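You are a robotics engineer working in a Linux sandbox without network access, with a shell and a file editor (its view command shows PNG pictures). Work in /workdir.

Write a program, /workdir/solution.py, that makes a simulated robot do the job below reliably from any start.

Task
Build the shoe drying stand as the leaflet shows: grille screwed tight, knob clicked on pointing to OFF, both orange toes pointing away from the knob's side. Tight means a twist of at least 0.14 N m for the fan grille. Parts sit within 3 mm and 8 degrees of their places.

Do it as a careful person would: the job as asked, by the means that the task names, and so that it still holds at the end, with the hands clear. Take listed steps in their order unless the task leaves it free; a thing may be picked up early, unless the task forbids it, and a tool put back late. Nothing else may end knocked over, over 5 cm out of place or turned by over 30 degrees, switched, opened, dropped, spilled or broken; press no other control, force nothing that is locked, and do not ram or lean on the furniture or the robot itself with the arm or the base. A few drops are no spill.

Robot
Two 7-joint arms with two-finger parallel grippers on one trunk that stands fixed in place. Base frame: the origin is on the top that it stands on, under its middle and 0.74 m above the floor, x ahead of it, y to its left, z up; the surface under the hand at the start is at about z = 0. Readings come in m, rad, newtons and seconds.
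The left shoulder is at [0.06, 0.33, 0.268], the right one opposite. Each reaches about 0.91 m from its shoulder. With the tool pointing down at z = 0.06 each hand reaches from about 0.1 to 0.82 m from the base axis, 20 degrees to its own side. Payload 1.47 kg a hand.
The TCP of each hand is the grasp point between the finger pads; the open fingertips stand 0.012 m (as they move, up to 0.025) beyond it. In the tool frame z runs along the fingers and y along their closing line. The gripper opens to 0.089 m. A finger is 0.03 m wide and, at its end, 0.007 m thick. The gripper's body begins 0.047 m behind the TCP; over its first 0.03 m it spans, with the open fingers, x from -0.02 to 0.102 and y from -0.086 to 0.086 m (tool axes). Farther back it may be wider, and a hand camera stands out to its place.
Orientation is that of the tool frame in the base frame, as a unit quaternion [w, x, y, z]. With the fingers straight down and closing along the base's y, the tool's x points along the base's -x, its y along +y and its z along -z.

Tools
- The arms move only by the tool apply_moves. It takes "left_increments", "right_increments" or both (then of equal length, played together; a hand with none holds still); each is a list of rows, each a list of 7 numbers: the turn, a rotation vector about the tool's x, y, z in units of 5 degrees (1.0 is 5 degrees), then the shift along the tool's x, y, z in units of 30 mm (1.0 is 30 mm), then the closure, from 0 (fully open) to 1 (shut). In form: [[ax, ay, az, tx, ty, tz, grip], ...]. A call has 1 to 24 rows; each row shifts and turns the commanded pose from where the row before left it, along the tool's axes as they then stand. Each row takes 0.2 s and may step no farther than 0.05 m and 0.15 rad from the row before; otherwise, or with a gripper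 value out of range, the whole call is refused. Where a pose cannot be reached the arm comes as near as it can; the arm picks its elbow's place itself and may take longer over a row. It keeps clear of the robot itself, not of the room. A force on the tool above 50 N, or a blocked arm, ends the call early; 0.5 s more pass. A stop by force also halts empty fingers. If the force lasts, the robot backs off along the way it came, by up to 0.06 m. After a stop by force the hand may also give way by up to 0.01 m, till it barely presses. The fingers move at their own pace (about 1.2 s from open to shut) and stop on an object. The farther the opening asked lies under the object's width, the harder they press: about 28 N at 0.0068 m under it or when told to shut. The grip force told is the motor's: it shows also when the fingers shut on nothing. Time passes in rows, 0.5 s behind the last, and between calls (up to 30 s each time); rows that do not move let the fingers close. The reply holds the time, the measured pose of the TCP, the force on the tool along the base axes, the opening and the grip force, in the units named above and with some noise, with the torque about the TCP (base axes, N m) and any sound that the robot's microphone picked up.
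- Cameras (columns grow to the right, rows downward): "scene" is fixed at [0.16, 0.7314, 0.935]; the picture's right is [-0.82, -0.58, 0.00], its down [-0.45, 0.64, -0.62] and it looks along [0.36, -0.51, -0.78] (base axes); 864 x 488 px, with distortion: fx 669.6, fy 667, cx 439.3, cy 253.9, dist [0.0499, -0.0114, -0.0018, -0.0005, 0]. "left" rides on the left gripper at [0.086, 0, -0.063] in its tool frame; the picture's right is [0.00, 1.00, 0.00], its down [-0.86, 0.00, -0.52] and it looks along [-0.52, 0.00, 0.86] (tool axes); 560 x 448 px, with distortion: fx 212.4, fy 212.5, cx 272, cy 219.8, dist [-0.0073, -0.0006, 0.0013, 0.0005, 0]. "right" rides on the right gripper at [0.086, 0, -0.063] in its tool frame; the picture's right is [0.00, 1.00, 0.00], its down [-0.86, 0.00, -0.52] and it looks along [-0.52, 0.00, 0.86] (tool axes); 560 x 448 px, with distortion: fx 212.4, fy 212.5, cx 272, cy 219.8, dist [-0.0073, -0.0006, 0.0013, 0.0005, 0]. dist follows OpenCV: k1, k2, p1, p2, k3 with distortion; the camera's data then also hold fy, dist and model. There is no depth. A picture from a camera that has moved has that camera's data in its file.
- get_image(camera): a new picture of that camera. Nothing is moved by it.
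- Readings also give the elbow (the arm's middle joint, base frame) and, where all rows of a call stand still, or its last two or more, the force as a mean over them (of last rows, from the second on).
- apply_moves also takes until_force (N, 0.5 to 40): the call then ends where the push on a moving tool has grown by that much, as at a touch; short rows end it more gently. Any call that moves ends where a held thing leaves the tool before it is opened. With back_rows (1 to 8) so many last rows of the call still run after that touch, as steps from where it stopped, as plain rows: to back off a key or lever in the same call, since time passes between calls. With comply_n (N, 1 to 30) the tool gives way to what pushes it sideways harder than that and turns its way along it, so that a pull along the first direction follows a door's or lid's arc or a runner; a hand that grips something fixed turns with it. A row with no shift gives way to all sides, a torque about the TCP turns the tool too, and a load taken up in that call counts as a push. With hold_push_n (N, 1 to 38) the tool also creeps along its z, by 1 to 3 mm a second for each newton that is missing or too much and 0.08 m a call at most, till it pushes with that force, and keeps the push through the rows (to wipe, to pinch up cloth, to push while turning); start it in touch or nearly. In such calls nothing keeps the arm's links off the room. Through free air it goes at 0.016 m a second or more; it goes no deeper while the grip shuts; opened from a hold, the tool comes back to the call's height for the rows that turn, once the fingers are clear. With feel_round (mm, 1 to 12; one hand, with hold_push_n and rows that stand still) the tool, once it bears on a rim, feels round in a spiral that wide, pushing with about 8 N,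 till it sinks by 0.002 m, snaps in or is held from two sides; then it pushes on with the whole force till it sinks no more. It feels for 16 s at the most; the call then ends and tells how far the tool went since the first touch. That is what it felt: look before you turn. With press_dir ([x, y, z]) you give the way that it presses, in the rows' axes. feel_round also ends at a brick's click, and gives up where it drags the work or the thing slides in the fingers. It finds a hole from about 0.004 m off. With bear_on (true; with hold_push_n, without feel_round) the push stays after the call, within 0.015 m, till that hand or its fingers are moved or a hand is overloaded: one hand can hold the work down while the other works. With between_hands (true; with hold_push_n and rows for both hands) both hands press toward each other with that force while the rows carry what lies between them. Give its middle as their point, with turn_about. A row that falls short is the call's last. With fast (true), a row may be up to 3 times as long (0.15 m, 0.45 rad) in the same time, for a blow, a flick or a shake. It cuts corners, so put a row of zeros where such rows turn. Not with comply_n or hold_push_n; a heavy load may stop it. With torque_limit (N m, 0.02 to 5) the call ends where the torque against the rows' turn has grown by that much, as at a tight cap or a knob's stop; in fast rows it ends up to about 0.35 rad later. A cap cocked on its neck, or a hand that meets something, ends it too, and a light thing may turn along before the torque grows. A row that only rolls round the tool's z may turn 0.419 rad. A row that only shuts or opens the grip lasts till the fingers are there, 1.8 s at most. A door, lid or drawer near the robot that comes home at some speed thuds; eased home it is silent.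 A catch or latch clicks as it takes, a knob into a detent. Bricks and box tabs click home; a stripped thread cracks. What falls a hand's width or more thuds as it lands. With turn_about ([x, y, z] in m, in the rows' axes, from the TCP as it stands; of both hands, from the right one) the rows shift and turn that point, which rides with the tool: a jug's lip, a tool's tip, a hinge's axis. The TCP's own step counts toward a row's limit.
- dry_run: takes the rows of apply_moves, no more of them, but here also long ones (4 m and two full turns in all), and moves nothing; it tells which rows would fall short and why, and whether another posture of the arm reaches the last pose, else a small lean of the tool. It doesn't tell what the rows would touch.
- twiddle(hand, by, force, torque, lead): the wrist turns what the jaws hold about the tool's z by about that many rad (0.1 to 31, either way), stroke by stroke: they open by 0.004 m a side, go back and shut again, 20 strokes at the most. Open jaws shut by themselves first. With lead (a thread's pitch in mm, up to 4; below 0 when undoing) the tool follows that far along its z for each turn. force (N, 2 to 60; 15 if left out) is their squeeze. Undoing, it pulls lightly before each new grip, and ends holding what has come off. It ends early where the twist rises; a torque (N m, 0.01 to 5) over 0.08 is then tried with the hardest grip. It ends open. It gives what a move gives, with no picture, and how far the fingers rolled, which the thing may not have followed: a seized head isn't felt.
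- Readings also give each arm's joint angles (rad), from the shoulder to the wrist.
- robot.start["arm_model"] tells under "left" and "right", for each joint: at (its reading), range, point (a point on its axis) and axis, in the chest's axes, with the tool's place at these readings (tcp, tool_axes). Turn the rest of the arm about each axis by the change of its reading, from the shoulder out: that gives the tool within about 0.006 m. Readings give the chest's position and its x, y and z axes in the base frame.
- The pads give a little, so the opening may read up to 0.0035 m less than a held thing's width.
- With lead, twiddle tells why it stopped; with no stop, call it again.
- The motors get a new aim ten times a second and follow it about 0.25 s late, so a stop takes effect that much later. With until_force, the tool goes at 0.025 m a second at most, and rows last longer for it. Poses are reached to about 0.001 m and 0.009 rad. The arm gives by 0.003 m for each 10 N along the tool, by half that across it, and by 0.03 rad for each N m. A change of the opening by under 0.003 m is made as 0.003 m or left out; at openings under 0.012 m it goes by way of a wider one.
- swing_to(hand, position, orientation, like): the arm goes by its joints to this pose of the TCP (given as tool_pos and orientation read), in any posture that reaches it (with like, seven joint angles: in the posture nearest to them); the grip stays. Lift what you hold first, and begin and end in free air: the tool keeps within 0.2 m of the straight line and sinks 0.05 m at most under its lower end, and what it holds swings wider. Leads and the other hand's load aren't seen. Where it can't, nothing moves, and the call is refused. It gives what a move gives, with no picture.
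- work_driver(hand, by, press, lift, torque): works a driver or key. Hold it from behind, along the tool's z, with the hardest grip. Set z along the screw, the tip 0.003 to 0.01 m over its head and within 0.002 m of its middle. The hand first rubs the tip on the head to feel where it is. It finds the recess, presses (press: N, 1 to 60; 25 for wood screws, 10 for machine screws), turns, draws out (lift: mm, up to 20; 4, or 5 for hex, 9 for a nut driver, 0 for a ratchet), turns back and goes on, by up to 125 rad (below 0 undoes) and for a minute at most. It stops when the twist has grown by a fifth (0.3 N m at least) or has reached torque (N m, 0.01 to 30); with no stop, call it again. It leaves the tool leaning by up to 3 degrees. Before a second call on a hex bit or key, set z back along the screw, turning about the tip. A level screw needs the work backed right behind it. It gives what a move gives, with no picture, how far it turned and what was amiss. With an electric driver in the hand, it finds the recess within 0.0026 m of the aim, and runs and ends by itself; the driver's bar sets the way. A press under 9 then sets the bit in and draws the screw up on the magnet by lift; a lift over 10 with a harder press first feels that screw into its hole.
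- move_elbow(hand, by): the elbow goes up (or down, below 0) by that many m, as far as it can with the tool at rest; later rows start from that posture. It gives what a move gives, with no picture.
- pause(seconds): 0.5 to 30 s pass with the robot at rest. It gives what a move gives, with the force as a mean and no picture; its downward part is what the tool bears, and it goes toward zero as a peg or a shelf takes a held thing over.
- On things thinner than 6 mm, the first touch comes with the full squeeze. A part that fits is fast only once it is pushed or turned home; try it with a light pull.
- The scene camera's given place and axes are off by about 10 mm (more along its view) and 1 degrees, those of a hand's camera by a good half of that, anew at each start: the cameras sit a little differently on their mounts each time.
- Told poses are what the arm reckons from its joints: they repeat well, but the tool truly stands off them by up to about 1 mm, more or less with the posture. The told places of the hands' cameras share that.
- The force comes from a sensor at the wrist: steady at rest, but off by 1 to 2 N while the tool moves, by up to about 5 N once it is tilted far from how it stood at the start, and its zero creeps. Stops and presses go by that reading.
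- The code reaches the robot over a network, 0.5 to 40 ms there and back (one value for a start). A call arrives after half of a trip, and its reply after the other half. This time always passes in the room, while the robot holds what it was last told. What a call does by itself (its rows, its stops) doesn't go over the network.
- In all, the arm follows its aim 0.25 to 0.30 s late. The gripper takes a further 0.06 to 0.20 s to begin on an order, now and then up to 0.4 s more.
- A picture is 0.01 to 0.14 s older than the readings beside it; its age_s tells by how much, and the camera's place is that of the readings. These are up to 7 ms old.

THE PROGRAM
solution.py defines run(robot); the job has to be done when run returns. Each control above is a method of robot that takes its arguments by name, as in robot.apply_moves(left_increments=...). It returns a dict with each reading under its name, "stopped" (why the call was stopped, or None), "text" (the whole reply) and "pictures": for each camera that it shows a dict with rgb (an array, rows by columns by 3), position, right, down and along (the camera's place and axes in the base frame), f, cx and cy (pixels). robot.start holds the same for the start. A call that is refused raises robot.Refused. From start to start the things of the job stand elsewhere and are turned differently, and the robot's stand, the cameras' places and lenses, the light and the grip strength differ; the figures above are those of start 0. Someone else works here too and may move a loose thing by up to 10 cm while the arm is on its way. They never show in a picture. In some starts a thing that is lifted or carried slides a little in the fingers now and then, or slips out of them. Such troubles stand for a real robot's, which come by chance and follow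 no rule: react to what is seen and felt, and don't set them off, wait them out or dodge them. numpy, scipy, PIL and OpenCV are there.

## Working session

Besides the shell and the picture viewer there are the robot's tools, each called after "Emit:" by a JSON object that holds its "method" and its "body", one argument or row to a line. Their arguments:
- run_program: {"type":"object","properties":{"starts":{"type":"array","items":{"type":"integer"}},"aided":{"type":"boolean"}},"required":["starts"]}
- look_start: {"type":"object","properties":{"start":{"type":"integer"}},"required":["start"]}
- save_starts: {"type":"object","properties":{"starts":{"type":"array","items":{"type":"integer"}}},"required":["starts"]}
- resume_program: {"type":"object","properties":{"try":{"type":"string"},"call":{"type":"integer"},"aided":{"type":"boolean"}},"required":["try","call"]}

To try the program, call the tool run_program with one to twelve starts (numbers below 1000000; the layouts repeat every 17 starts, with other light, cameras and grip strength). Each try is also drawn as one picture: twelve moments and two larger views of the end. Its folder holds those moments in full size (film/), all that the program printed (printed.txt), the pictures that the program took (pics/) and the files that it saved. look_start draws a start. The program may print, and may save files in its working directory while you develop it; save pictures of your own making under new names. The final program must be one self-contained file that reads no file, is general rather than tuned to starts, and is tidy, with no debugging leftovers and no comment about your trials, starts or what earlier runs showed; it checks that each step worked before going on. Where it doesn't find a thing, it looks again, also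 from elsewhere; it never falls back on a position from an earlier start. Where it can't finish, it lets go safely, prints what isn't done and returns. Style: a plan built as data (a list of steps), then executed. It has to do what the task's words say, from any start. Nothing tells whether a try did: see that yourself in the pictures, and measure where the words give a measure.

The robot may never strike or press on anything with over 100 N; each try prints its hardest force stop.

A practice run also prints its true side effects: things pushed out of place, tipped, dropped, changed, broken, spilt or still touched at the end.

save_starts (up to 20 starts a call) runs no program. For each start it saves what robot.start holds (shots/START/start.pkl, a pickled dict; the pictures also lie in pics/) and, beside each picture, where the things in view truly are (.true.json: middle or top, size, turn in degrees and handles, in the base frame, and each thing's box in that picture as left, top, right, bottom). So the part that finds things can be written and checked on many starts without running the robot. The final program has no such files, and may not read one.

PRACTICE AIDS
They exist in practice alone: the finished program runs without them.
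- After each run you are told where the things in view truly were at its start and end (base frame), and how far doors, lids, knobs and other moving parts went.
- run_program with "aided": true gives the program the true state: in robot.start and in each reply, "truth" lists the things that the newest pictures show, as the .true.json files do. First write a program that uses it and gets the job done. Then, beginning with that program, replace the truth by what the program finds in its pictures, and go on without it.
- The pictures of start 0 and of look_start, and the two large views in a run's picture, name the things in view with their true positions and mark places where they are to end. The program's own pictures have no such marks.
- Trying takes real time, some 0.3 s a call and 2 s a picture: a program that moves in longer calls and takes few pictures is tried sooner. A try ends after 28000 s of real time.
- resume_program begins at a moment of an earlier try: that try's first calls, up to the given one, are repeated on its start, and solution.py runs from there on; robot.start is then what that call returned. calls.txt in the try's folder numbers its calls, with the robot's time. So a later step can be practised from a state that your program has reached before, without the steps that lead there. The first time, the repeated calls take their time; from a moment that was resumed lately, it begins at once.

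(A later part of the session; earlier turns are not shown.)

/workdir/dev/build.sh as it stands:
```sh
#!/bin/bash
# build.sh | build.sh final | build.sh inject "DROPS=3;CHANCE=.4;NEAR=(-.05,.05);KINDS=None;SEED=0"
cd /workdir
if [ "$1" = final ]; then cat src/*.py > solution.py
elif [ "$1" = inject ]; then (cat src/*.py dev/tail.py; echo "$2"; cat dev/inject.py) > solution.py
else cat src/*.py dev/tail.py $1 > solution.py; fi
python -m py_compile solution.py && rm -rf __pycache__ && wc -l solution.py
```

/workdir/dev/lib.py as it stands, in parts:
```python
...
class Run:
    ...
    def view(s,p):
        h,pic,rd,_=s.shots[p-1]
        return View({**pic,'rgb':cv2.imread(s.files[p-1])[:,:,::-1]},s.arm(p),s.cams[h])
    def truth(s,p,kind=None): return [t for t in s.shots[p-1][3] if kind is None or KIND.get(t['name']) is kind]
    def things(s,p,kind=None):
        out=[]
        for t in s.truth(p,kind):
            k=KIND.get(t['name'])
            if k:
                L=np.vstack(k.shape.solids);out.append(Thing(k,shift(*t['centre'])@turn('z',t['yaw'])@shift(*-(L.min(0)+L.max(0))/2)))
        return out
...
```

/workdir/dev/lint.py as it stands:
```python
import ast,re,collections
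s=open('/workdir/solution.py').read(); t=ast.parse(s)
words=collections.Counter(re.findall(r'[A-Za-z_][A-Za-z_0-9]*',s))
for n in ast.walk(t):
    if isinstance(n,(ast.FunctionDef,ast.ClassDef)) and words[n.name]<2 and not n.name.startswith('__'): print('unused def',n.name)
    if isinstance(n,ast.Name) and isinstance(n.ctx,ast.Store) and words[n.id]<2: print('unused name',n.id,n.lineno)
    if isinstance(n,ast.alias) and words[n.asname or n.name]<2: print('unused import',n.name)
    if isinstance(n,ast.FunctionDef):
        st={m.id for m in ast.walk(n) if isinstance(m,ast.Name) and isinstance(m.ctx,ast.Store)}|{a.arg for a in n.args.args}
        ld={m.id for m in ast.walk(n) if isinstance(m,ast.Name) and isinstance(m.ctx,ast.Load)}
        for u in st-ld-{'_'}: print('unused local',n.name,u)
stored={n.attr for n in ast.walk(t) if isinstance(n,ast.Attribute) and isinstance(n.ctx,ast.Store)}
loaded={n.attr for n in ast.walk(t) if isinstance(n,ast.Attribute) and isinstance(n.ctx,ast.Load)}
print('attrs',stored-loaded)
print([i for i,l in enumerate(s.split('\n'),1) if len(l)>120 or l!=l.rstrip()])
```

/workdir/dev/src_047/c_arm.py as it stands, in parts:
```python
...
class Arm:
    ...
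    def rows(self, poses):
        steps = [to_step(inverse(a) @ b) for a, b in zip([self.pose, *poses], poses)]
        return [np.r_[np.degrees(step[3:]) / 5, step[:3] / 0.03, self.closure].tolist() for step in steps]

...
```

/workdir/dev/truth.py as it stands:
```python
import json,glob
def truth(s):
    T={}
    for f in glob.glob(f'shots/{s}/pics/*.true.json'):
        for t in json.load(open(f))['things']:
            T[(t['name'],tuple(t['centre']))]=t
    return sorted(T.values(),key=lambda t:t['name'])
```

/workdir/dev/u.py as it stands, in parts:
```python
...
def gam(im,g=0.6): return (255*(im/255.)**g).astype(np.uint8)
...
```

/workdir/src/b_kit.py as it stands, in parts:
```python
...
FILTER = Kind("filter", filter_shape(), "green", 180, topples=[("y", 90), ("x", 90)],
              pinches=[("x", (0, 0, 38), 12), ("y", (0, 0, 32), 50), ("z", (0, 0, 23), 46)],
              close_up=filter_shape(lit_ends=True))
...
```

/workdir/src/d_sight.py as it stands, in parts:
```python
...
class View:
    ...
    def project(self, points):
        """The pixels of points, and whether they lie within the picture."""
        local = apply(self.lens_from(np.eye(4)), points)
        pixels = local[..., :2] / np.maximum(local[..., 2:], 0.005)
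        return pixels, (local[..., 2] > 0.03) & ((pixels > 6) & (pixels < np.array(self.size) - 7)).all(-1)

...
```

```bash
cd /workdir/dev; python - <<'EOF'
from lib import *
R=Run('049_start156');rows=[]
for ps in (50,51,52),(68,69,70):
    row=[]
    for p in ps[:2]:
        v=R.view(p);t=R.things(p,FILTER)[0];c=v.project(t.middle)[0].astype(int);r=55
        row.append(cv2.resize(u.gam(v.rgb[c[1]-r:c[1]+r,c[0]-r:c[0]+r],.7),None,fx=6,fy=6,interpolation=cv2.INTER_CUBIC))
    rows.append(np.hstack(row))
row=[]
for p in 44,62:
    v=R.view(p);t=R.truth(p,FILTER)[0];c=v.project(np.array(t['centre']))[0].astype(int);r=82
    row.append(cv2.resize(u.gam(v.rgb[c[1]-r:c[1]+r,c[0]-r:c[0]+r],.7),(660,660),interpolation=cv2.INTER_CUBIC))
cv2.imwrite('/tmp/a.png',np.hstack([np.vstack(rows),np.vstack(row)])[:,:,::-1])
EOF
```

```text
Traceback (most recent call last):
  File "<stdin>", line 6, in <module>
IndexError: list index out of range
```

View /tmp/a.png

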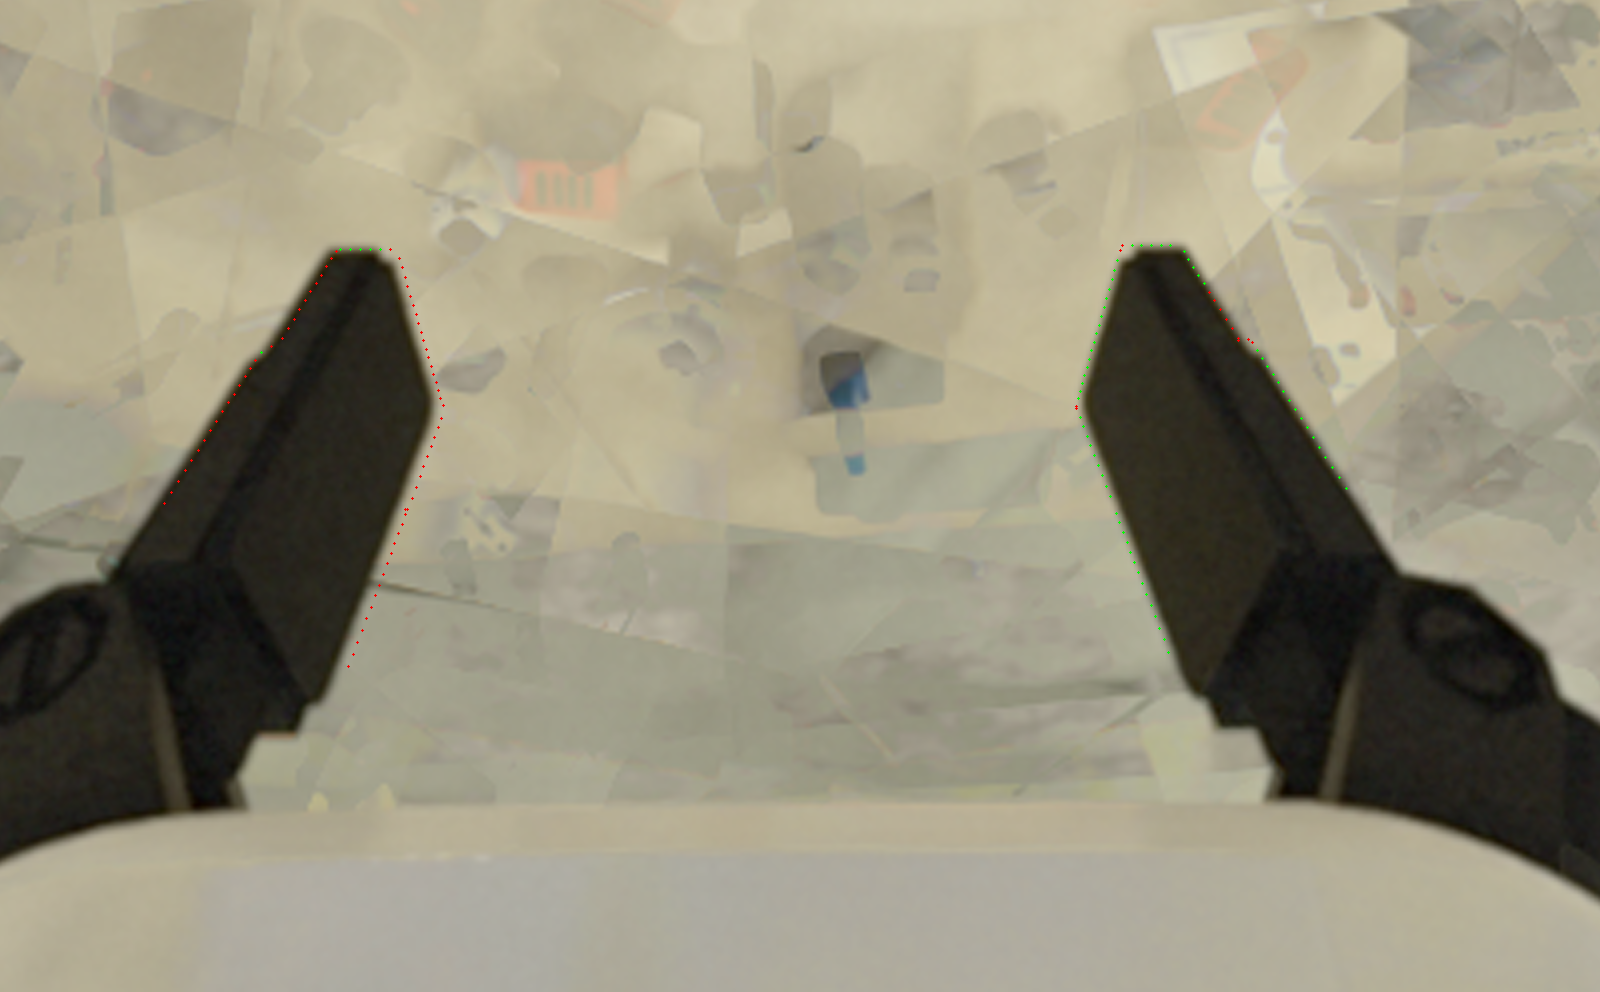

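```bash
cd /workdir/dev; python - <<'EOF'
from lib import *
R=Run('049_start156');rows=[]
for ps in (50,51,52),(68,69,70):
    row=[]
    for p in ps[:2]:
        v=R.view(p);t=R.things(ps[1],FILTER)[0];c=v.project(t.middle)[0].astype(int);r=55
        row.append(cv2.resize(u.gam(v.rgb[c[1]-r:c[1]+r,c[0]-r:c[0]+r],.7),None,fx=6,fy=6,interpolation=cv2.INTER_CUBIC))
    rows.append(np.hstack(row))
row=[]
for p in 44,62:
    v=R.view(p);t=R.truth(p,FILTER)[0];c=v.project(np.array(t['centre']))[0].astype(int);r=82
    row.append(cv2.resize(u.gam(v.rgb[c[1]-r:c[1]+r,c[0]-r:c[0]+r],.7),(660,660),interpolation=cv2.INTER_CUBIC))
cv2.imwrite('/tmp/a.png',np.hstack([np.vstack(rows),np.vstack(row)])[:,:,::-1])
EOF
```

```text
(no output)
```

View /tmp/a.png

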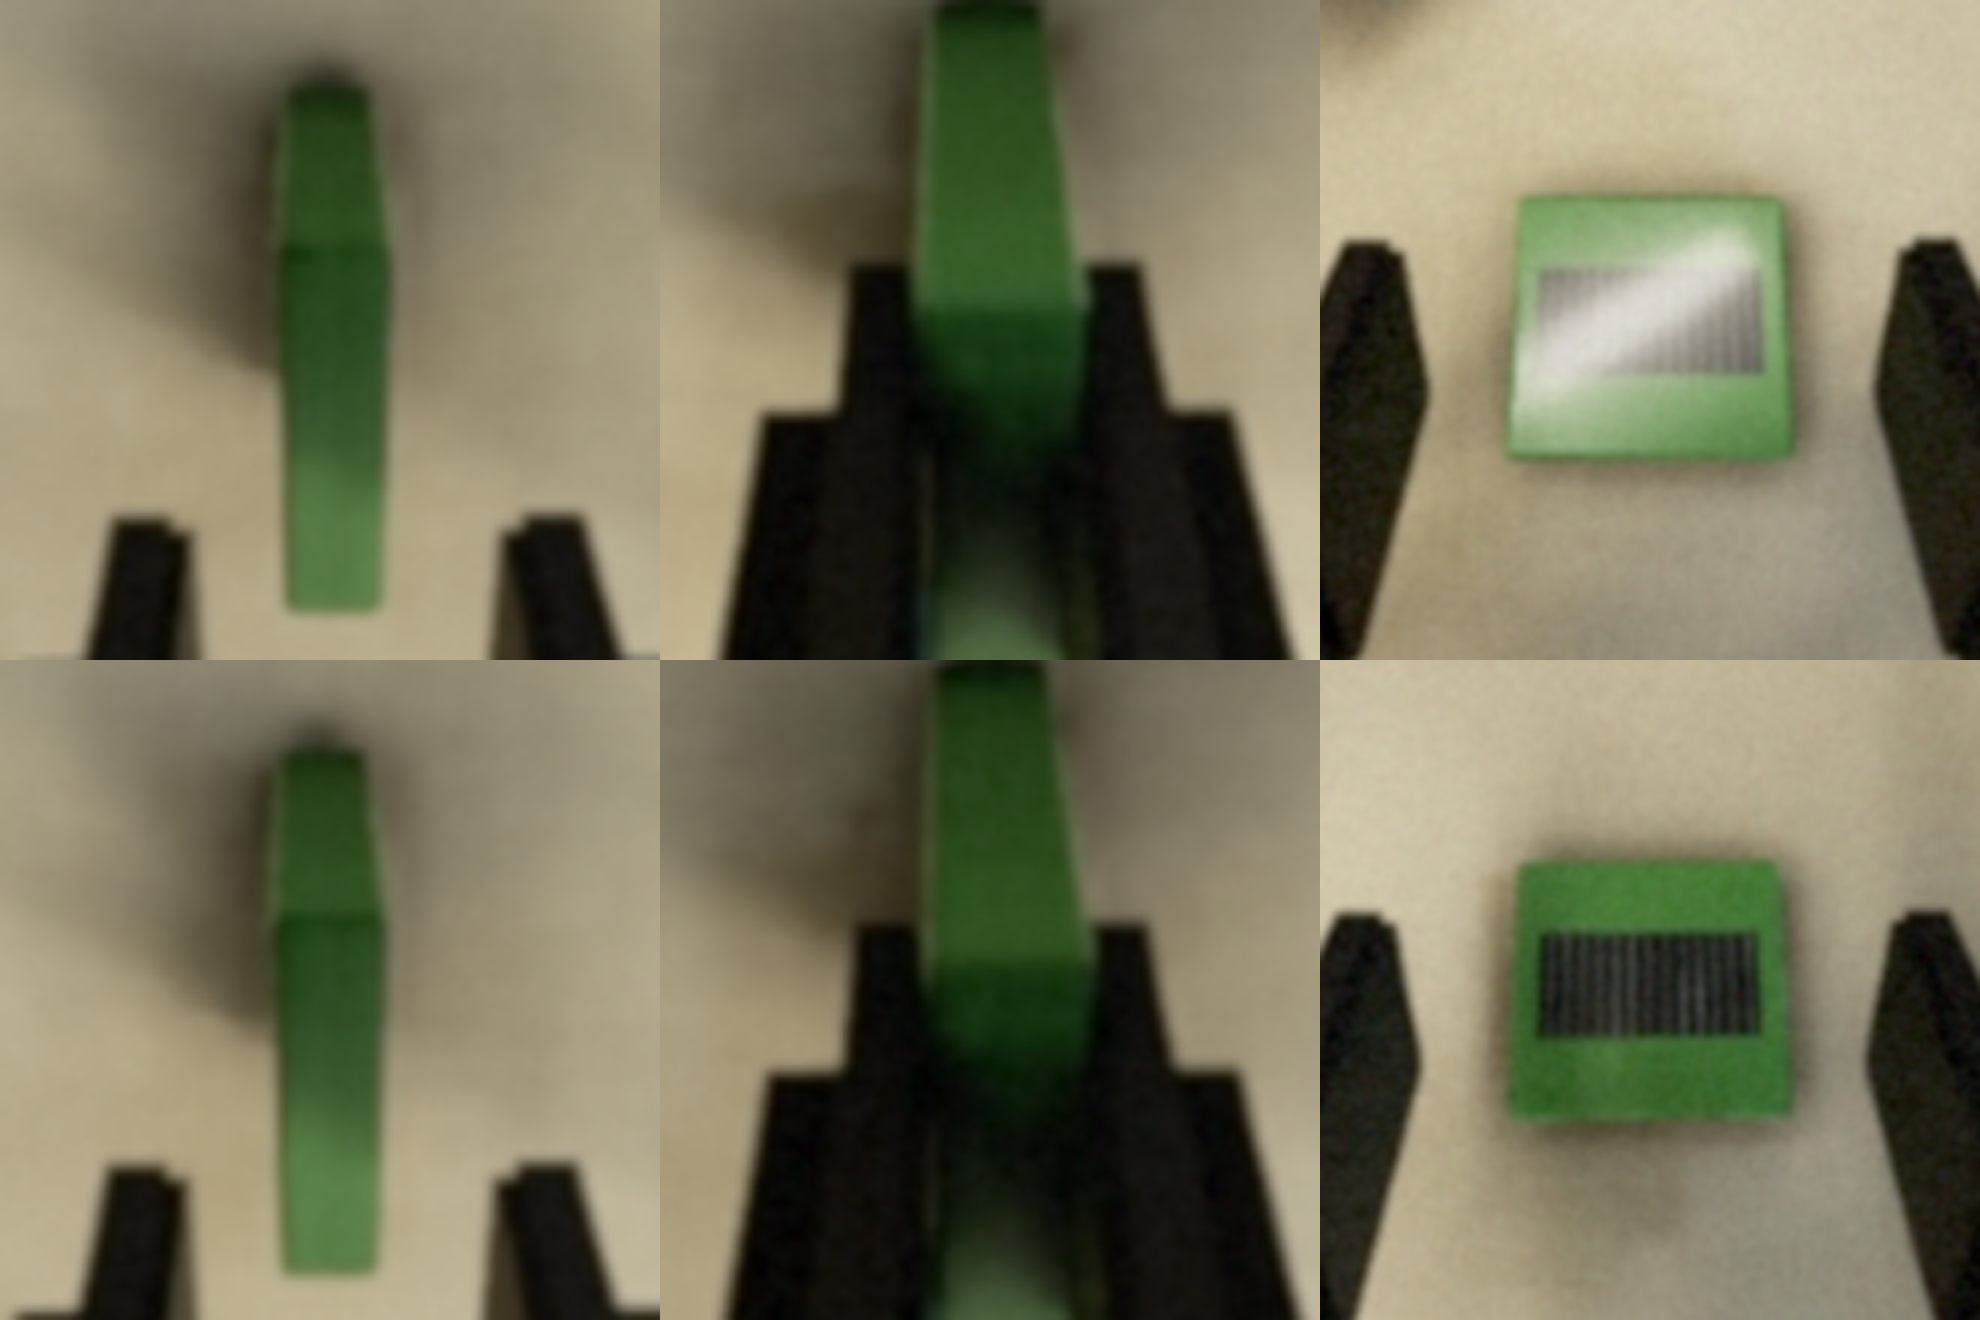

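```bash
cd /workdir; dev/build.sh final && python dev/lint.py; grep -n "#\s" solution.py | grep -v "^[0-9]*:# ---" | sed 's/^\([0-9]*\):.*#/\1 #/' ; grep -n "open(\|pickle\|truth\|imwrite\|start[0-9]\|trial run\|debug" solution.py; grep -n "print(" solution.py; cp solution.py dev/final_050.py; cp -r src dev/src_050; md5sum solution.py
```

```text
2355 solution.py
unused local paint height
unused local paint self
unused local likely_poses score
attrs set()
[]
226 # the turn after which it is the same again; 0 if it is round
227 # (closing axes, point between the pads, width); the first is the one for mounting
228 # turns into the other poses in which it can lie, the easiest to right first
229 # (point, colour) where it shows another colour
230 # its shape with the marks that show only while it lies on its side
231 # its shape with the marks that show only from close by
274 # how far above its place the part meets the seat
275 # how far above its place it stands till it is screwed or clicked home
434 # for the left arm
636 # how far a pose may be off: shifts (m) and turns (rad)
759 # they go on where this shape ends
839 # the work is done at their distance, not at the table's
1253 # it is the same either way up
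1260 # the gap left before the last, guarded way down
1261 # nothing is carried across the table lower than this
1262 # how far above the table a thing may be let go
1263 # degrees, of the tool from straight down
1264 # the cost of keeping only so many margins
1273 # of the thing between the pads
1274 # of the fingers on their way down
1275 # the tool's pose
1276 # the thing's pose in the tool's frame once the fingers have shut
1278 # from there to where the camera sees the thing
1279 # how often there has been trouble with the thing in the hand
1302 # by which the thing is turned in the seat
1341 # metres of sideways travel for each polar unit
1520 # to be righted later, a thing had best lie in line with the arm
1597 # by how much a thing seen from aside may seem to have moved
1600 # for the left arm
1612 # how a thing is held just now
1613 # a place that has to be looked at before the work goes on
1614 # things that one picture missed, but that were then found unmoved
1641 # it then gets up only with the hand leaning inward
1667 # a picture is a little older than its readings, so the arm has to be at rest
1873 # mm, across the tool
1874 # N m, with a margin over what the task asks
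1925 # held by its corners, it has not turned
1953 # the pads leave it no play across them
2092 # a picture from above tells heights only roughly
2111 # the arm's give makes a few newtons more of this
2139 # The steps
2216 # a fallen one may be in the way
2346 # a failed check, a refused call or a fit that broke down
1086:    def is_open(self, seat):
1093:                  if self.is_open(seat) and any(thing.kind is seat.kind for thing in self.lost)]
1781:            if near and seat.kind is part.kind and scene.is_open(seat) and part not in scene.seated.values():
2347:            print(f"Trouble at '{step.aim}': {trouble}")
2352:                print("Not done:", "; ".join(step.aim for step in PLAN[number:]))
2355:    print("The stand is built.")
885ebc4fe46d868ea41cbf075692937e  solution.py
```

Emit:
{"method": "run_program", "body": {
  "starts": [69,70,71,72,73,74]
}}

```text
start 69: the program ran to its end; ended at 885 s after 526 calls; force stops 1, the hardest at 190 N; side effects: none; picture: runs/050_start69/film.png
truly, at the start (base frame, m): drying stand base middle [0.564, -0.054, 0.039], turned -91.0 degrees; long air duct middle [0.597, 0.277, 0.048], turned -13.0 degrees; long air duct middle [0.329, -0.096, 0.048], turned 147.0 degrees; long air duct middle [0.607, 0.366, 0.048], turned -63.0 degrees; long air duct middle [0.613, -0.374, 0.048], turned 39.0 degrees; short air duct middle [0.52, 0.186, 0.036], turned -15.0 degrees; shoe nozzle middle [0.383, 0.008, 0.029], turned 1.0 degrees; glove paddle middle [0.507, 0.296, 0.04], turned -89.0 degrees; short air duct middle [0.431, -0.462, 0.036], turned -151.0 degrees; shoe nozzle middle [0.39, -0.25, 0.029], turned -86.0 degrees; glove paddle middle [0.654, -0.284, 0.04], turned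 70.0 degrees; fan wheel middle [0.756, -0.114, 0.017], turned 122.0 degrees; odor filter middle [0.621, 0.184, 0.023], turned 147.0 degrees; fan grille middle [0.406, 0.266, 0.011], turned 110.0 degrees; timer knob middle [0.501, -0.356, 0.009], turned 128.0 degrees
truly, at the end (base frame, m): drying stand base middle [0.564, -0.054, 0.039], turned -91.0 degrees; long air duct middle [0.611, 0.008, 0.1], turned -1.0 degrees; long air duct middle [0.521, -0.183, 0.1], turned 88.0 degrees; long air duct middle [0.526, 0.077, 0.1], turned -91.0 degrees; long air duct middle [0.608, -0.117, 0.1], turned -2.0 degrees; short air duct middle [0.611, 0.008, 0.168], turned -1.0 degrees; shoe nozzle middle [0.625, 0.008, 0.216], turned -91.0 degrees; glove paddle middle [0.526, 0.078, 0.172], turned -91.0 degrees; short air duct middle [0.608, -0.117, 0.168], turned -92.0 degrees; shoe nozzle middle [0.622, -0.118, 0.216], turned -92.0 degrees; glove paddle middle [0.52, -0.183, 0.172], turned 88.0 degrees; fan wheel middle [0.532, -0.053, 0.069], turned 91.0 degrees; odor filter middle [0.529, 0.019, 0.075], turned 89.0 degrees; fan grille middle [0.532, -0.053, 0.082], turned 24.0 degrees; timer knob middle [0.517, -0.123, 0.061], turned -93.0 degrees
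Trouble at 'lay out the parts that are hard to get at': the fan wheel is not where it was
Trouble at 'lay out the parts that are hard to get at': the fan wheel is not where it was
The stand is built.

start 70: the program ran to its end; ended at 839 s after 515 calls; force stops 0; side effects: none; picture: runs/050_start70/film.png
truly, at the start (base frame, m): drying stand base middle [0.606, -0.025, 0.039], turned -88.0 degrees; long air duct middle [0.565, 0.358, 0.048], turned 48.0 degrees; long air duct middle [0.778, -0.128, 0.048], turned -165.0 degrees; long air duct middle [0.337, 0.296, 0.048], turned 44.0 degrees; long air duct middle [0.642, -0.24, 0.048], turned -127.0 degrees; short air duct middle [0.728, 0.25, 0.036], turned -154.0 degrees; shoe nozzle middle [0.615, 0.244, 0.029], turned -100.0 degrees; glove paddle middle [0.389, 0.148, 0.04], turned 16.0 degrees; short air duct middle [0.703, -0.413, 0.036], turned -41.0 degrees; shoe nozzle middle [0.563, -0.267, 0.029], turned -166.0 degrees; glove paddle middle [0.36, -0.326, 0.04], turned 77.0 degrees; fan wheel middle [0.442, 0.069, 0.017], turned -108.0 degrees; odor filter middle [0.626, -0.339, 0.023], turned -105.0 degrees; fan grille middle [0.288, -0.074, 0.011], turned 149.0 degrees; timer knob middle [0.47, -0.05, 0.009], turned 98.0 degrees
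truly, at the end (base frame, m): drying stand base middle [0.584, -0.027, 0.039], turned -89.0 degrees; long air duct middle [0.541, 0.102, 0.1], turned 91.0 degrees; long air duct middle [0.546, -0.158, 0.1], turned -179.0 degrees; long air duct middle [0.629, 0.036, 0.1], turned 91.0 degrees; long air duct middle [0.631, -0.089, 0.1], turned -179.0 degrees; short air duct middle [0.628, 0.036, 0.168], turned -89.0 degrees; shoe nozzle middle [0.642, 0.036, 0.216], turned -89.0 degrees; glove paddle middle [0.541, 0.102, 0.172], turned -89.0 degrees; short air duct middle [0.631, -0.089, 0.168], turned 1.0 degrees; shoe nozzle middle [0.645, -0.089, 0.216], turned -89.0 degrees; glove paddle middle [0.546, -0.158, 0.172], turned 91.0 degrees; fan wheel middle [0.552, -0.028, 0.069], turned -100.0 degrees; odor filter middle [0.547, 0.044, 0.075], turned -89.0 degrees; fan grille middle [0.552, -0.028, 0.082], turned 104.0 degrees; timer knob middle [0.54, -0.098, 0.061], turned -90.0 degrees
Trouble at 'put the long ducts on the base': the right arm stopped in row 4 (right hand): the held thing left the tool
The stand is built.

start 71: the program ran to its end; ended at 773 s after 474 calls; force stops 0; side effects: none; picture: runs/050_start71/film.png
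truly, at the start (base frame, m): drying stand base middle [0.49, 0.05, 0.039], turned -90.0 degrees; long air duct middle [0.66, -0.021, 0.048], turned -147.0 degrees; long air duct middle [0.471, -0.164, 0.048], turned -87.0 degrees; long air duct middle [0.351, 0.2, 0.048], turned 124.0 degrees; long air duct middle [0.346, -0.033, 0.048], turned 80.0 degrees; short air duct middle [0.305, 0.325, 0.036], turned -13.0 degrees; shoe nozzle middle [0.222, 0.135, 0.029], turned -157.0 degrees; glove paddle middle [0.551, 0.44, 0.04], turned -171.0 degrees; short air duct middle [0.467, -0.25, 0.036], turned 173.0 degrees; shoe nozzle middle [0.72, -0.14, 0.029], turned -26.0 degrees; glove paddle middle [0.617, -0.131, 0.04], turned -151.0 degrees; fan wheel middle [0.326, 0.397, 0.017], turned -64.0 degrees; odor filter middle [0.256, -0.195, 0.023], turned 58.0 degrees; fan grille middle [0.445, 0.356, 0.011], turned 115.0 degrees; timer knob middle [0.324, -0.307, 0.009], turned 16.0 degrees
truly, at the end (base frame, m): drying stand base middle [0.489, 0.05, 0.039], turned -90.0 degrees; long air duct middle [0.535, -0.013, 0.1], turned 180.0 degrees; long air duct middle [0.535, 0.112, 0.1], turned 0.0 degrees; long air duct middle [0.45, 0.18, 0.1], turned 90.0 degrees; long air duct middle [0.449, -0.08, 0.1], turned 0.0 degrees; short air duct middle [0.535, 0.112, 0.168], turned 0.0 degrees; shoe nozzle middle [0.549, 0.112, 0.216], turned -90.0 degrees; glove paddle middle [0.448, -0.08, 0.172], turned 90.0 degrees; short air duct middle [0.535, -0.013, 0.168], turned 180.0 degrees; shoe nozzle middle [0.549, -0.013, 0.216], turned -90.0 degrees; glove paddle middle [0.449, 0.179, 0.172], turned -90.0 degrees; fan wheel middle [0.458, 0.049, 0.069], turned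 -146.0 degrees; odor filter middle [0.454, 0.122, 0.076], turned 90.0 degrees; fan grille middle [0.457, 0.05, 0.082], turned 74.0 degrees; timer knob middle [0.444, -0.02, 0.061], turned -91.0 degrees
The stand is built.

start 72: the program ran to its end; ended at 801 s after 517 calls; force stops 0; side effects: none; picture: runs/050_start72/film.png
truly, at the start (base frame, m): drying stand base middle [0.748, -0.189, 0.039], turned -132.0 degrees; long air duct middle [0.319, 0.074, 0.048], turned -1.0 degrees; long air duct middle [0.5, 0.046, 0.048], turned 155.0 degrees; long air duct middle [0.507, 0.223, 0.048], turned -5.0 degrees; long air duct middle [0.423, -0.169, 0.048], turned 132.0 degrees; short air duct middle [0.443, 0.096, 0.036], turned -177.0 degrees; shoe nozzle middle [0.54, 0.363, 0.029], turned -93.0 degrees; glove paddle middle [0.701, 0.189, 0.04], turned -128.0 degrees; short air duct middle [0.466, -0.361, 0.036], turned 124.0 degrees; shoe nozzle middle [0.516, -0.025, 0.029], turned 119.0 degrees; glove paddle middle [0.502, -0.178, 0.04], turned 5.0 degrees; fan wheel middle [0.356, -0.053, 0.017], turned 5.0 degrees; odor filter middle [0.42, -0.293, 0.023], turned -125.0 degrees; fan grille middle [0.324, -0.14, 0.011], turned 107.0 degrees; timer knob middle [0.464, 0.152, 0.009], turned 52.0 degrees
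truly, at the end (base frame, m): drying stand base middle [0.608, -0.183, 0.039], turned -122.0 degrees; long air duct middle [0.614, -0.26, 0.1], turned -122.0 degrees; long air duct middle [0.679, -0.154, 0.1], turned 148.0 degrees; long air duct middle [0.642, -0.051, 0.1], turned -32.0 degrees; long air duct middle [0.505, -0.272, 0.1], turned 58.0 degrees; short air duct middle [0.613, -0.26, 0.168], turned 58.0 degrees; shoe nozzle middle [0.691, -0.162, 0.216], turned -122.0 degrees; glove paddle middle [0.641, -0.051, 0.172], turned -122.0 degrees; short air duct middle [0.679, -0.154, 0.168], turned -122.0 degrees; shoe nozzle middle [0.625, -0.267, 0.216], turned -122.0 degrees; glove paddle middle [0.504, -0.272, 0.172], turned 58.0 degrees; fan wheel middle [0.58, -0.166, 0.069], turned -24.0 degrees; odor filter middle [0.615, -0.103, 0.075], turned -122.0 degrees; fan grille middle [0.581, -0.166, 0.082], turned 122.0 degrees; timer knob middle [0.533, -0.218, 0.061], turned -123.0 degrees
The stand is built.

start 73: the program ran to its end; ended at 875 s after 537 calls; force stops 0; side effects: none; picture: runs/050_start73/film.png
truly, at the start (base frame, m): drying stand base middle [0.587, 0.062, 0.039], turned -89.0 degrees; long air duct middle [0.727, 0.343, 0.048], turned 166.0 degrees; long air duct middle [0.726, -0.099, 0.048], turned -117.0 degrees; long air duct middle [0.733, 0.075, 0.048], turned -47.0 degrees; long air duct middle [0.451, -0.126, 0.048], turned -4.0 degrees; short air duct middle [0.408, 0.435, 0.036], turned 138.0 degrees; shoe nozzle middle [0.439, -0.028, 0.029], turned 53.0 degrees; glove paddle middle [0.536, 0.289, 0.04], turned -155.0 degrees; short air duct middle [0.766, -0.376, 0.036], turned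 62.0 degrees; shoe nozzle middle [0.757, -0.209, 0.029], turned -60.0 degrees; glove paddle middle [0.505, -0.273, 0.04], turned -45.0 degrees; fan wheel middle [0.402, 0.253, 0.017], turned 22.0 degrees; odor filter middle [0.303, -0.022, 0.023], turned -45.0 degrees; fan grille middle [0.43, -0.192, 0.011], turned 88.0 degrees; timer knob middle [0.416, 0.141, 0.009], turned -173.0 degrees
truly, at the end (base frame, m): drying stand base middle [0.573, 0.033, 0.039], turned -86.0 degrees; long air duct middle [0.614, 0.098, 0.1], turned 94.0 degrees; long air duct middle [0.622, -0.026, 0.1], turned -87.0 degrees; long air duct middle [0.524, 0.16, 0.1], turned 4.0 degrees; long air duct middle [0.541, -0.1, 0.1], turned 4.0 degrees; short air duct middle [0.614, 0.098, 0.168], turned 94.0 degrees; shoe nozzle middle [0.628, 0.099, 0.216], turned -86.0 degrees; glove paddle middle [0.524, 0.16, 0.172], turned 94.0 degrees; short air duct middle [0.622, -0.026, 0.168], turned 94.0 degrees; shoe nozzle middle [0.636, -0.026, 0.216], turned -86.0 degrees; glove paddle middle [0.54, -0.1, 0.172], turned 94.0 degrees; fan wheel middle [0.541, 0.031, 0.069], turned -6.0 degrees; odor filter middle [0.532, 0.103, 0.075], turned -86.0 degrees; fan grille middle [0.541, 0.031, 0.082], turned 143.0 degrees; timer knob middle [0.532, -0.04, 0.061], turned -87.0 degrees
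Trouble at 'put the fan wheel on its pin': the fan wheel is not where it was
The stand is built.

start 74: the program ran to its end; ended at 1188 s after 701 calls; force stops 0; side effects: none; picture: runs/050_start74/film.png
truly, at the start (base frame, m): drying stand base middle [0.612, 0.025, 0.039], turned -93.0 degrees; long air duct middle [0.504, 0.296, 0.048], turned 66.0 degrees; long air duct middle [0.779, -0.304, 0.048], turned 145.0 degrees; long air duct middle [0.356, 0.315, 0.048], turned 51.0 degrees; long air duct middle [0.859, -0.156, 0.048], turned -134.0 degrees; short air duct middle [0.453, 0.364, 0.036], turned 159.0 degrees; shoe nozzle middle [0.476, 0.153, 0.029], turned 21.0 degrees; glove paddle middle [0.655, 0.343, 0.04], turned 175.0 degrees; short air duct middle [0.807, -0.033, 0.036], turned 153.0 degrees; shoe nozzle middle [0.409, -0.225, 0.029], turned -82.0 degrees; glove paddle middle [0.683, -0.198, 0.04], turned -154.0 degrees; fan wheel middle [0.759, 0.142, 0.017], turned 41.0 degrees; odor filter middle [0.59, -0.288, 0.023], turned 122.0 degrees; fan grille middle [0.405, 0.03, 0.011], turned 74.0 degrees; timer knob middle [0.414, -0.09, 0.009], turned 171.0 degrees
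truly, at the end (base frame, m): drying stand base middle [0.592, 0.019, 0.039], turned -92.0 degrees; long air duct middle [0.555, 0.15, 0.1], turned 88.0 degrees; long air duct middle [0.639, 0.079, 0.1], turned -91.0 degrees; long air duct middle [0.635, -0.044, 0.1], turned 88.0 degrees; long air duct middle [0.547, -0.11, 0.1], turned 178.0 degrees; short air duct middle [0.636, -0.044, 0.168], turned 88.0 degrees; shoe nozzle middle [0.65, -0.044, 0.216], turned -92.0 degrees; glove paddle middle [0.555, 0.15, 0.172], turned 88.0 degrees; short air duct middle [0.64, 0.08, 0.168], turned 179.0 degrees; shoe nozzle middle [0.654, 0.08, 0.216], turned -91.0 degrees; glove paddle middle [0.547, -0.111, 0.172], turned -92.0 degrees; fan wheel middle [0.559, 0.02, 0.069], turned 38.0 degrees; odor filter middle [0.558, 0.092, 0.075], turned 88.0 degrees; fan grille middle [0.56, 0.02, 0.082], turned 120.0 degrees; timer knob middle [0.544, -0.05, 0.061], turned -92.0 degrees
Trouble at 'lay out the parts that are hard to get at': the nozzle is not where it was
Trouble at 'have both hands free': the right arm stopped in row 2 (right hand): the arm was blocked
Trouble at 'have both hands free': the right arm stopped in row 1 (right hand): the arm was blocked
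Trouble at 'have both hands free': the right arm stopped in row 1 (right hand): the arm was blocked
Trouble at 'have both hands free': the right arm stopped in row 2 (right hand): the arm was blocked
Trouble at 'set the knob on its shaft': the knob is not where it was
The stand is built.
```

```bash
cd /workdir; ls runs/050_start69 runs/050_start69/film; cat dev/calls.py; head -c 1500 runs/050_start69/calls.txt; grep -n -i "190\|above\|block\|overload" runs/050_start69/calls.txt | cut -c1-400 | head
```

```text
runs/050_start69:
calls.txt
film
film.png
pics
printed.txt
solution.py

runs/050_start69/film:
00_0s.png
01_24s.png
02_63s.png
03_104s.png
04_143s.png
05_200s.png
06_252s.png
07_381s.png
08_472s.png
09_586s.png
10_799s.png
11_885s.png
import sys,pickle,numpy as np
from scipy.spatial.transform import Rotation as R
np.set_printoptions(suppress=True,precision=2,linewidth=200)
st,L=pickle.load(open(sys.argv[1]+'/rec.pkl','rb'))
for i in range(int(sys.argv[2]),int(sys.argv[3])+1):
    n,kw,r=L[i-1]
    if isinstance(r,str): print(i,n,r); continue
    if n in('dry_run','get_image'): print(i,n); continue
    h=kw.get('hand') or kw.get('camera') or ('left' if 'left_increments' in kw else 'right')
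    rows=np.array(kw.get(h+'_increments',[[0]*7]))
    q=r[h+'_orientation'];M=R.from_quat(q[1:]+q[:1]).as_matrix()
    print(i,n[:6],h[0],f"t={r['clock']:.0f}",len(rows),'rot',rows[:,:3].sum(0)*5,'mm',rows[:,3:6].sum(0)*30,{k:v for k,v in kw.items() if 'incr' not in k and k!='camera'},'->',(np.array(r[h+'_tool_pos'])*1000).round(1),'z',np.degrees(M[:2,2]).round(1),'yaw %.1f'%np.degrees(np.arctan2(-M[1,0],-M[0,0])),'F',r[h+'_ft_force'],'w',r[h+'_opening'],'elb',np.array(r[h+'_elbow']).round(2) if len(sys.argv)>4 else '',(r.get('stopped') or '')[:30])
1 0.9 s apply_moves
2 5.2 s apply_moves
3 6.0 s apply_moves
4 8.1 s apply_moves
5 9.5 s swing_to
6 11.5 s apply_moves
7 12.2 s apply_moves
8 12.5 s get_image
9 15.1 s apply_moves
10 15.3 s get_image
11 18.3 s apply_moves
12 18.6 s get_image
13 20.6 s apply_moves
14 20.8 s get_image
15 23.9 s apply_moves
16 24.2 s get_image
17 26.1 s apply_moves
18 26.9 s apply_moves
19 27.2 s get_image
20 31.2 s apply_moves
21 35.0 s apply_moves
22 35.3 s get_image
23 36.0 s apply_moves
24 40.6 s apply_moves
25 41.4 s apply_moves
26 44.7 s apply_moves
27 46.1 s swing_to
28 48.1 s apply_moves
29 49.1 s apply_moves
30 49.3 s get_image
31 51.9 s apply_moves
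32 52.2 s get_image
33 55.2 s apply_moves
34 55.4 s get_image
35 57.4 s apply_moves
36 57.7 s get_image
37 60.6 s apply_moves
38 60.9 s get_image
39 62.9 s apply_moves
40 63.6 s apply_moves
41 63.9 s get_image
42 68.0 s apply_moves
43 71.8 s apply_moves
44 72.1 s get_image
45 90.6 s apply_moves
46 92.4 s apply_moves
47 95.3 s swing_to
48 96.8 s apply_moves
49 96.9 s dry_run
50 96.9 s dry_run
51 101.6 s apply_moves
52 103.9 s apply_moves
53 105.5 s apply_moves
54 105.7 s get_image
55 107.8 s apply_moves
56 112.1 s apply_moves
57 112.4 s get_image
58 114.0 s apply_moves
59 117.1 s apply_moves
60 117.4 s get_image
61 120.6 s apply_moves
62 120.9 s get_image
63 124.1 s apply_moves
64 124.3 s get_image
65 134.2 s apply_moves
66 138.5 s apply_moves
67 139.3 s apply_moves
68 142.9 s apply_moves
69 145.3 s swing_to
70 147.1 s apply_moves
71 147.1 s d190:190 380.3 s apply_moves
```

View /workdir/runs/050_start69/film.png

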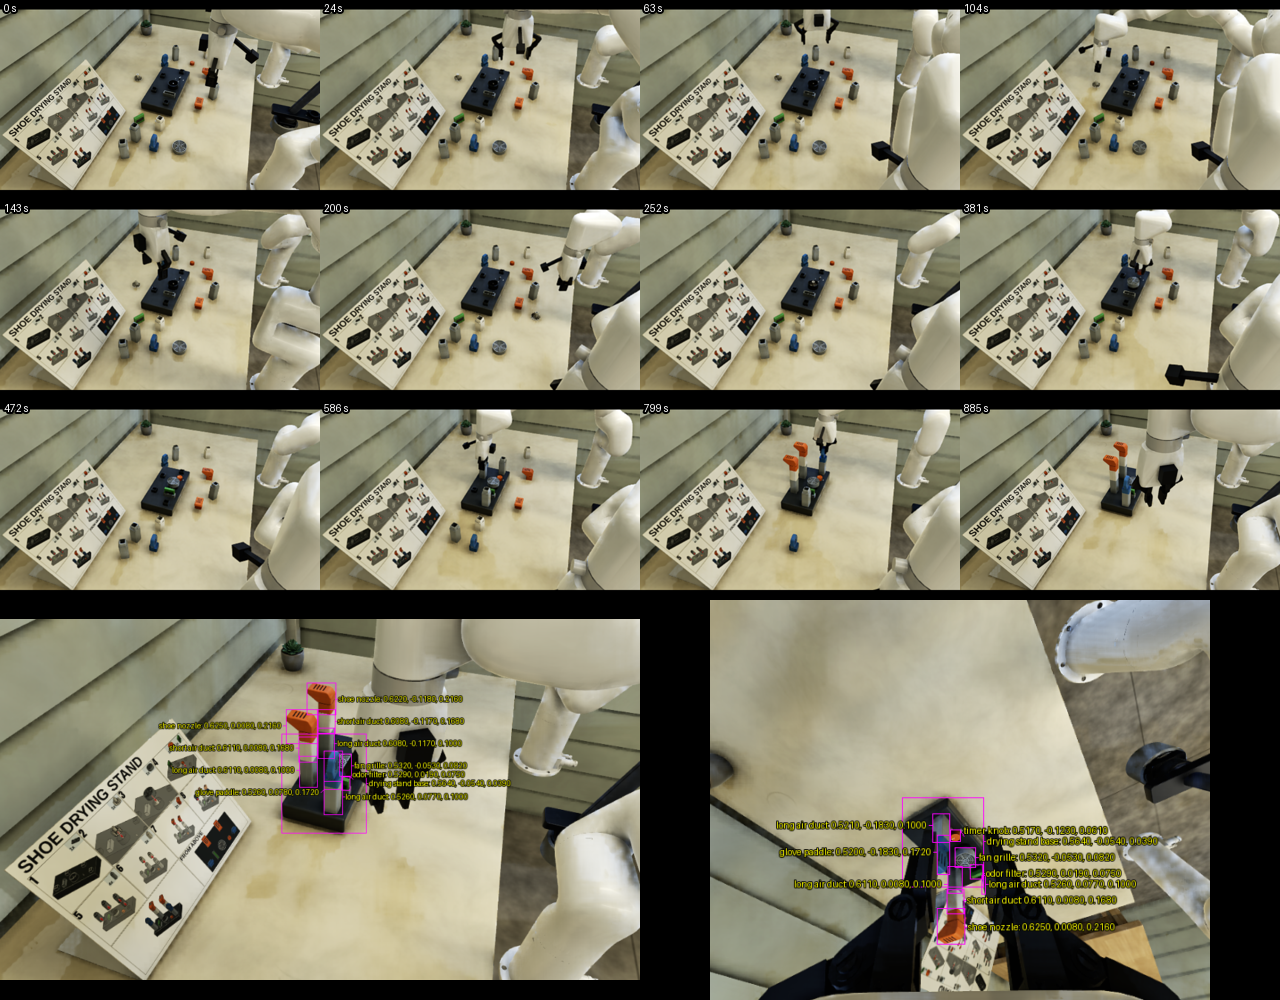

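```bash
cd /workdir; dev/build.sh; awk 'NR>1{d=$2-p} {p=$2; printf "%s:%s%.1f ", $1, substr($4,1,1), d}' runs/050_start69/calls.txt | cut -c1-3000
```

```text
2449 solution.py
1:a0.0 2:a4.3 3:a0.8 4:a2.1 5:s1.4 6:a2.0 7:a0.7 8:g0.3 9:a2.6 10:g0.2 11:a3.0 12:g0.3 13:a2.0 14:g0.2 15:a3.1 16:g0.3 17:a1.9 18:a0.8 19:g0.3 20:a4.0 21:a3.8 22:g0.3 23:a0.7 24:a4.6 25:a0.8 26:a3.3 27:s1.4 28:a2.0 29:a1.0 30:g0.2 31:a2.6 32:g0.3 33:a3.0 34:g0.2 35:a2.0 36:g0.3 37:a2.9 38:g0.3 39:a2.0 40:a0.7 41:g0.3 42:a4.1 43:a3.8 44:g0.3 45:a18.5 46:a1.8 47:s2.9 48:a1.5 49:d0.1 50:d0.0 51:a4.7 52:a2.3 53:a1.6 54:g0.2 55:a2.1 56:a4.3 57:g0.3 58:a1.6 59:a3.1 60:g0.3 61:a3.2 62:g0.3 63:a3.2 64:g0.2 65:a9.9 66:a4.3 67:a0.8 68:a3.6 69:s2.4 70:a1.8 71:d0.0 72:d0.0 73:a3.6 74:a3.0 75:a1.5 76:g0.2 77:a2.3 78:a1.4 79:g0.2 80:a1.4 81:a1.9 82:a3.2 83:a1.9 84:g0.3 85:a1.9 86:a1.8 87:a1.2 88:a0.9 89:g0.3 90:a2.2 91:a2.2 92:s1.0 93:a3.4 94:a0.7 95:a0.8 96:a3.4 97:s1.4 98:a2.7 99:a1.6 100:g0.3 101:a3.1 102:g0.3 103:a3.2 104:g0.2 105:a3.2 106:g0.3 107:a6.0 108:a2.8 109:s2.5 110:d0.0 111:d0.1 112:a5.3 113:a2.2 114:a0.8 115:g0.2 116:a2.1 117:a1.3 118:g0.3 119:a1.5 120:a1.4 121:a1.9 122:a0.7 123:g0.3 124:a1.2 125:a0.9 126:a3.6 127:a1.9 128:a1.6 129:a0.9 130:a1.1 131:g0.3 132:a2.0 133:a5.1 134:a0.8 135:a4.1 136:s1.8 137:d0.1 138:d0.0 139:a2.7 140:a2.2 141:a1.6 142:g0.2 143:a2.1 144:a1.9 145:g0.3 146:a1.3 147:a1.2 148:a3.3 149:a0.7 150:g0.3 151:a1.4 152:a0.9 153:a1.3 154:a2.2 155:a1.5 156:a1.2 157:a0.9 158:g0.3 159:a2.0 160:a5.2 161:a1.5 162:a3.4 163:s0.8 164:d0.0 165:a1.6 166:a1.7 167:a1.5 168:g0.3 169:a2.1 170:a1.9 171:g0.3 172:a2.2 173:a1.5 174:t49.0 175:a0.8 176:a1.2 177:g0.2 178:a1.6 179:d0.0 180:d0.0 181:a2.2 182:a0.9 183:a0.8 184:g0.2 185:a2.1 186:a1.4 187:g0.2 188:a1.4 189:a1.2 190:a4.7 191:a0.7 192:g0.3 193:a1.2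 194:a0.9 195:a2.3 196:a2.2 197:a1.5 198:a1.2 199:a0.9 200:g0.3 201:a1.5 202:d0.0 203:a0.8 204:a2.1 205:a0.8 206:a0.7 207:g0.3 208:a1.3 209:a1.9 210:a3.4 211:a1.1 212:a1.6 213:g0.3 214:a1.8 215:a4.2 216:a0.7 217:a3.4 218:s1.1 219:a1.5 220:d0.0 221:d0.1 222:a4.5 223:a2.3 224:a0.8 225:g0.2 226:a2.4 227:a1.4 228:g0.2 229:a1.4 230:a1.2 231:a2.3 232:a0.8 233:g0.2 234:a1.3 235:a0.8 236:a2.4 237:a3.7 238:a1.6 239:a1.2 240:a1.1 241:g0.3 242:a1.2 243:a3.5 244:g0.3 245:a3.2 246:g0.2 247:a3.2 248:g0.3 249:a3.2 250:g0.2 251:a1.8 252:a4.8 253:a0.7 254:a3.4 255:s1.1 256:d0.0 257:d0.0 258:a2.8 259:a1.7 260:a2.1 261:g0.3 262:a3.0 263:a1.4 264:g0.2 265:a1.4 266:a1.2 267:a2.3 268:a0.9 269:g0.2 270:a1.3 271:a0.9 272:a2.7 273:a2.0 274:a1.5 275:a1.2 276:a1.4 277:g0.2 278:a1.8 279:a3.7 280:a0.8 281:a4.1 282:s2.3 283:d0.1 284:d0.0 285:a5.1 286:a1.8 287:a1.4 288:g0.2 289:a3.1 290:a1.4 291:g0.2 292:a1.4 293:a1.2 294:a2.1 295:a0.8 296:g0.2 297:a1.3 298:a0.9 299:a2.8 300:a1.9 301:a1.6 302:a1.1 303:a1.4 304:g0.2 305:a1.8 306:a4.9 307:a0.8 308:a3.3 309:s1.0 310:d0.0 311:d0.0 312:a2.0 313:a1.8 314:a1.3 315:g0.2 316:a3.1 317:a1.4 318:g0.2 319:a1.4 320:a1.3 321:a2.0 322:a0.7 323:g0.3 324:a1.3 325:a0.8 326:a2.0 327:a3.5 328:a1.6 329:a0.9 330:a1.4 331:g0.3 332:a1.8 333:a4.5 334:a1.5 335:a3.4 336:s1.0 337:d0.0 338:d0.0 339:a1.6 340:a2.5 341:a1.3 342:g0.3 343:a3.1 344:a2.7 345:g0.2 3
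```

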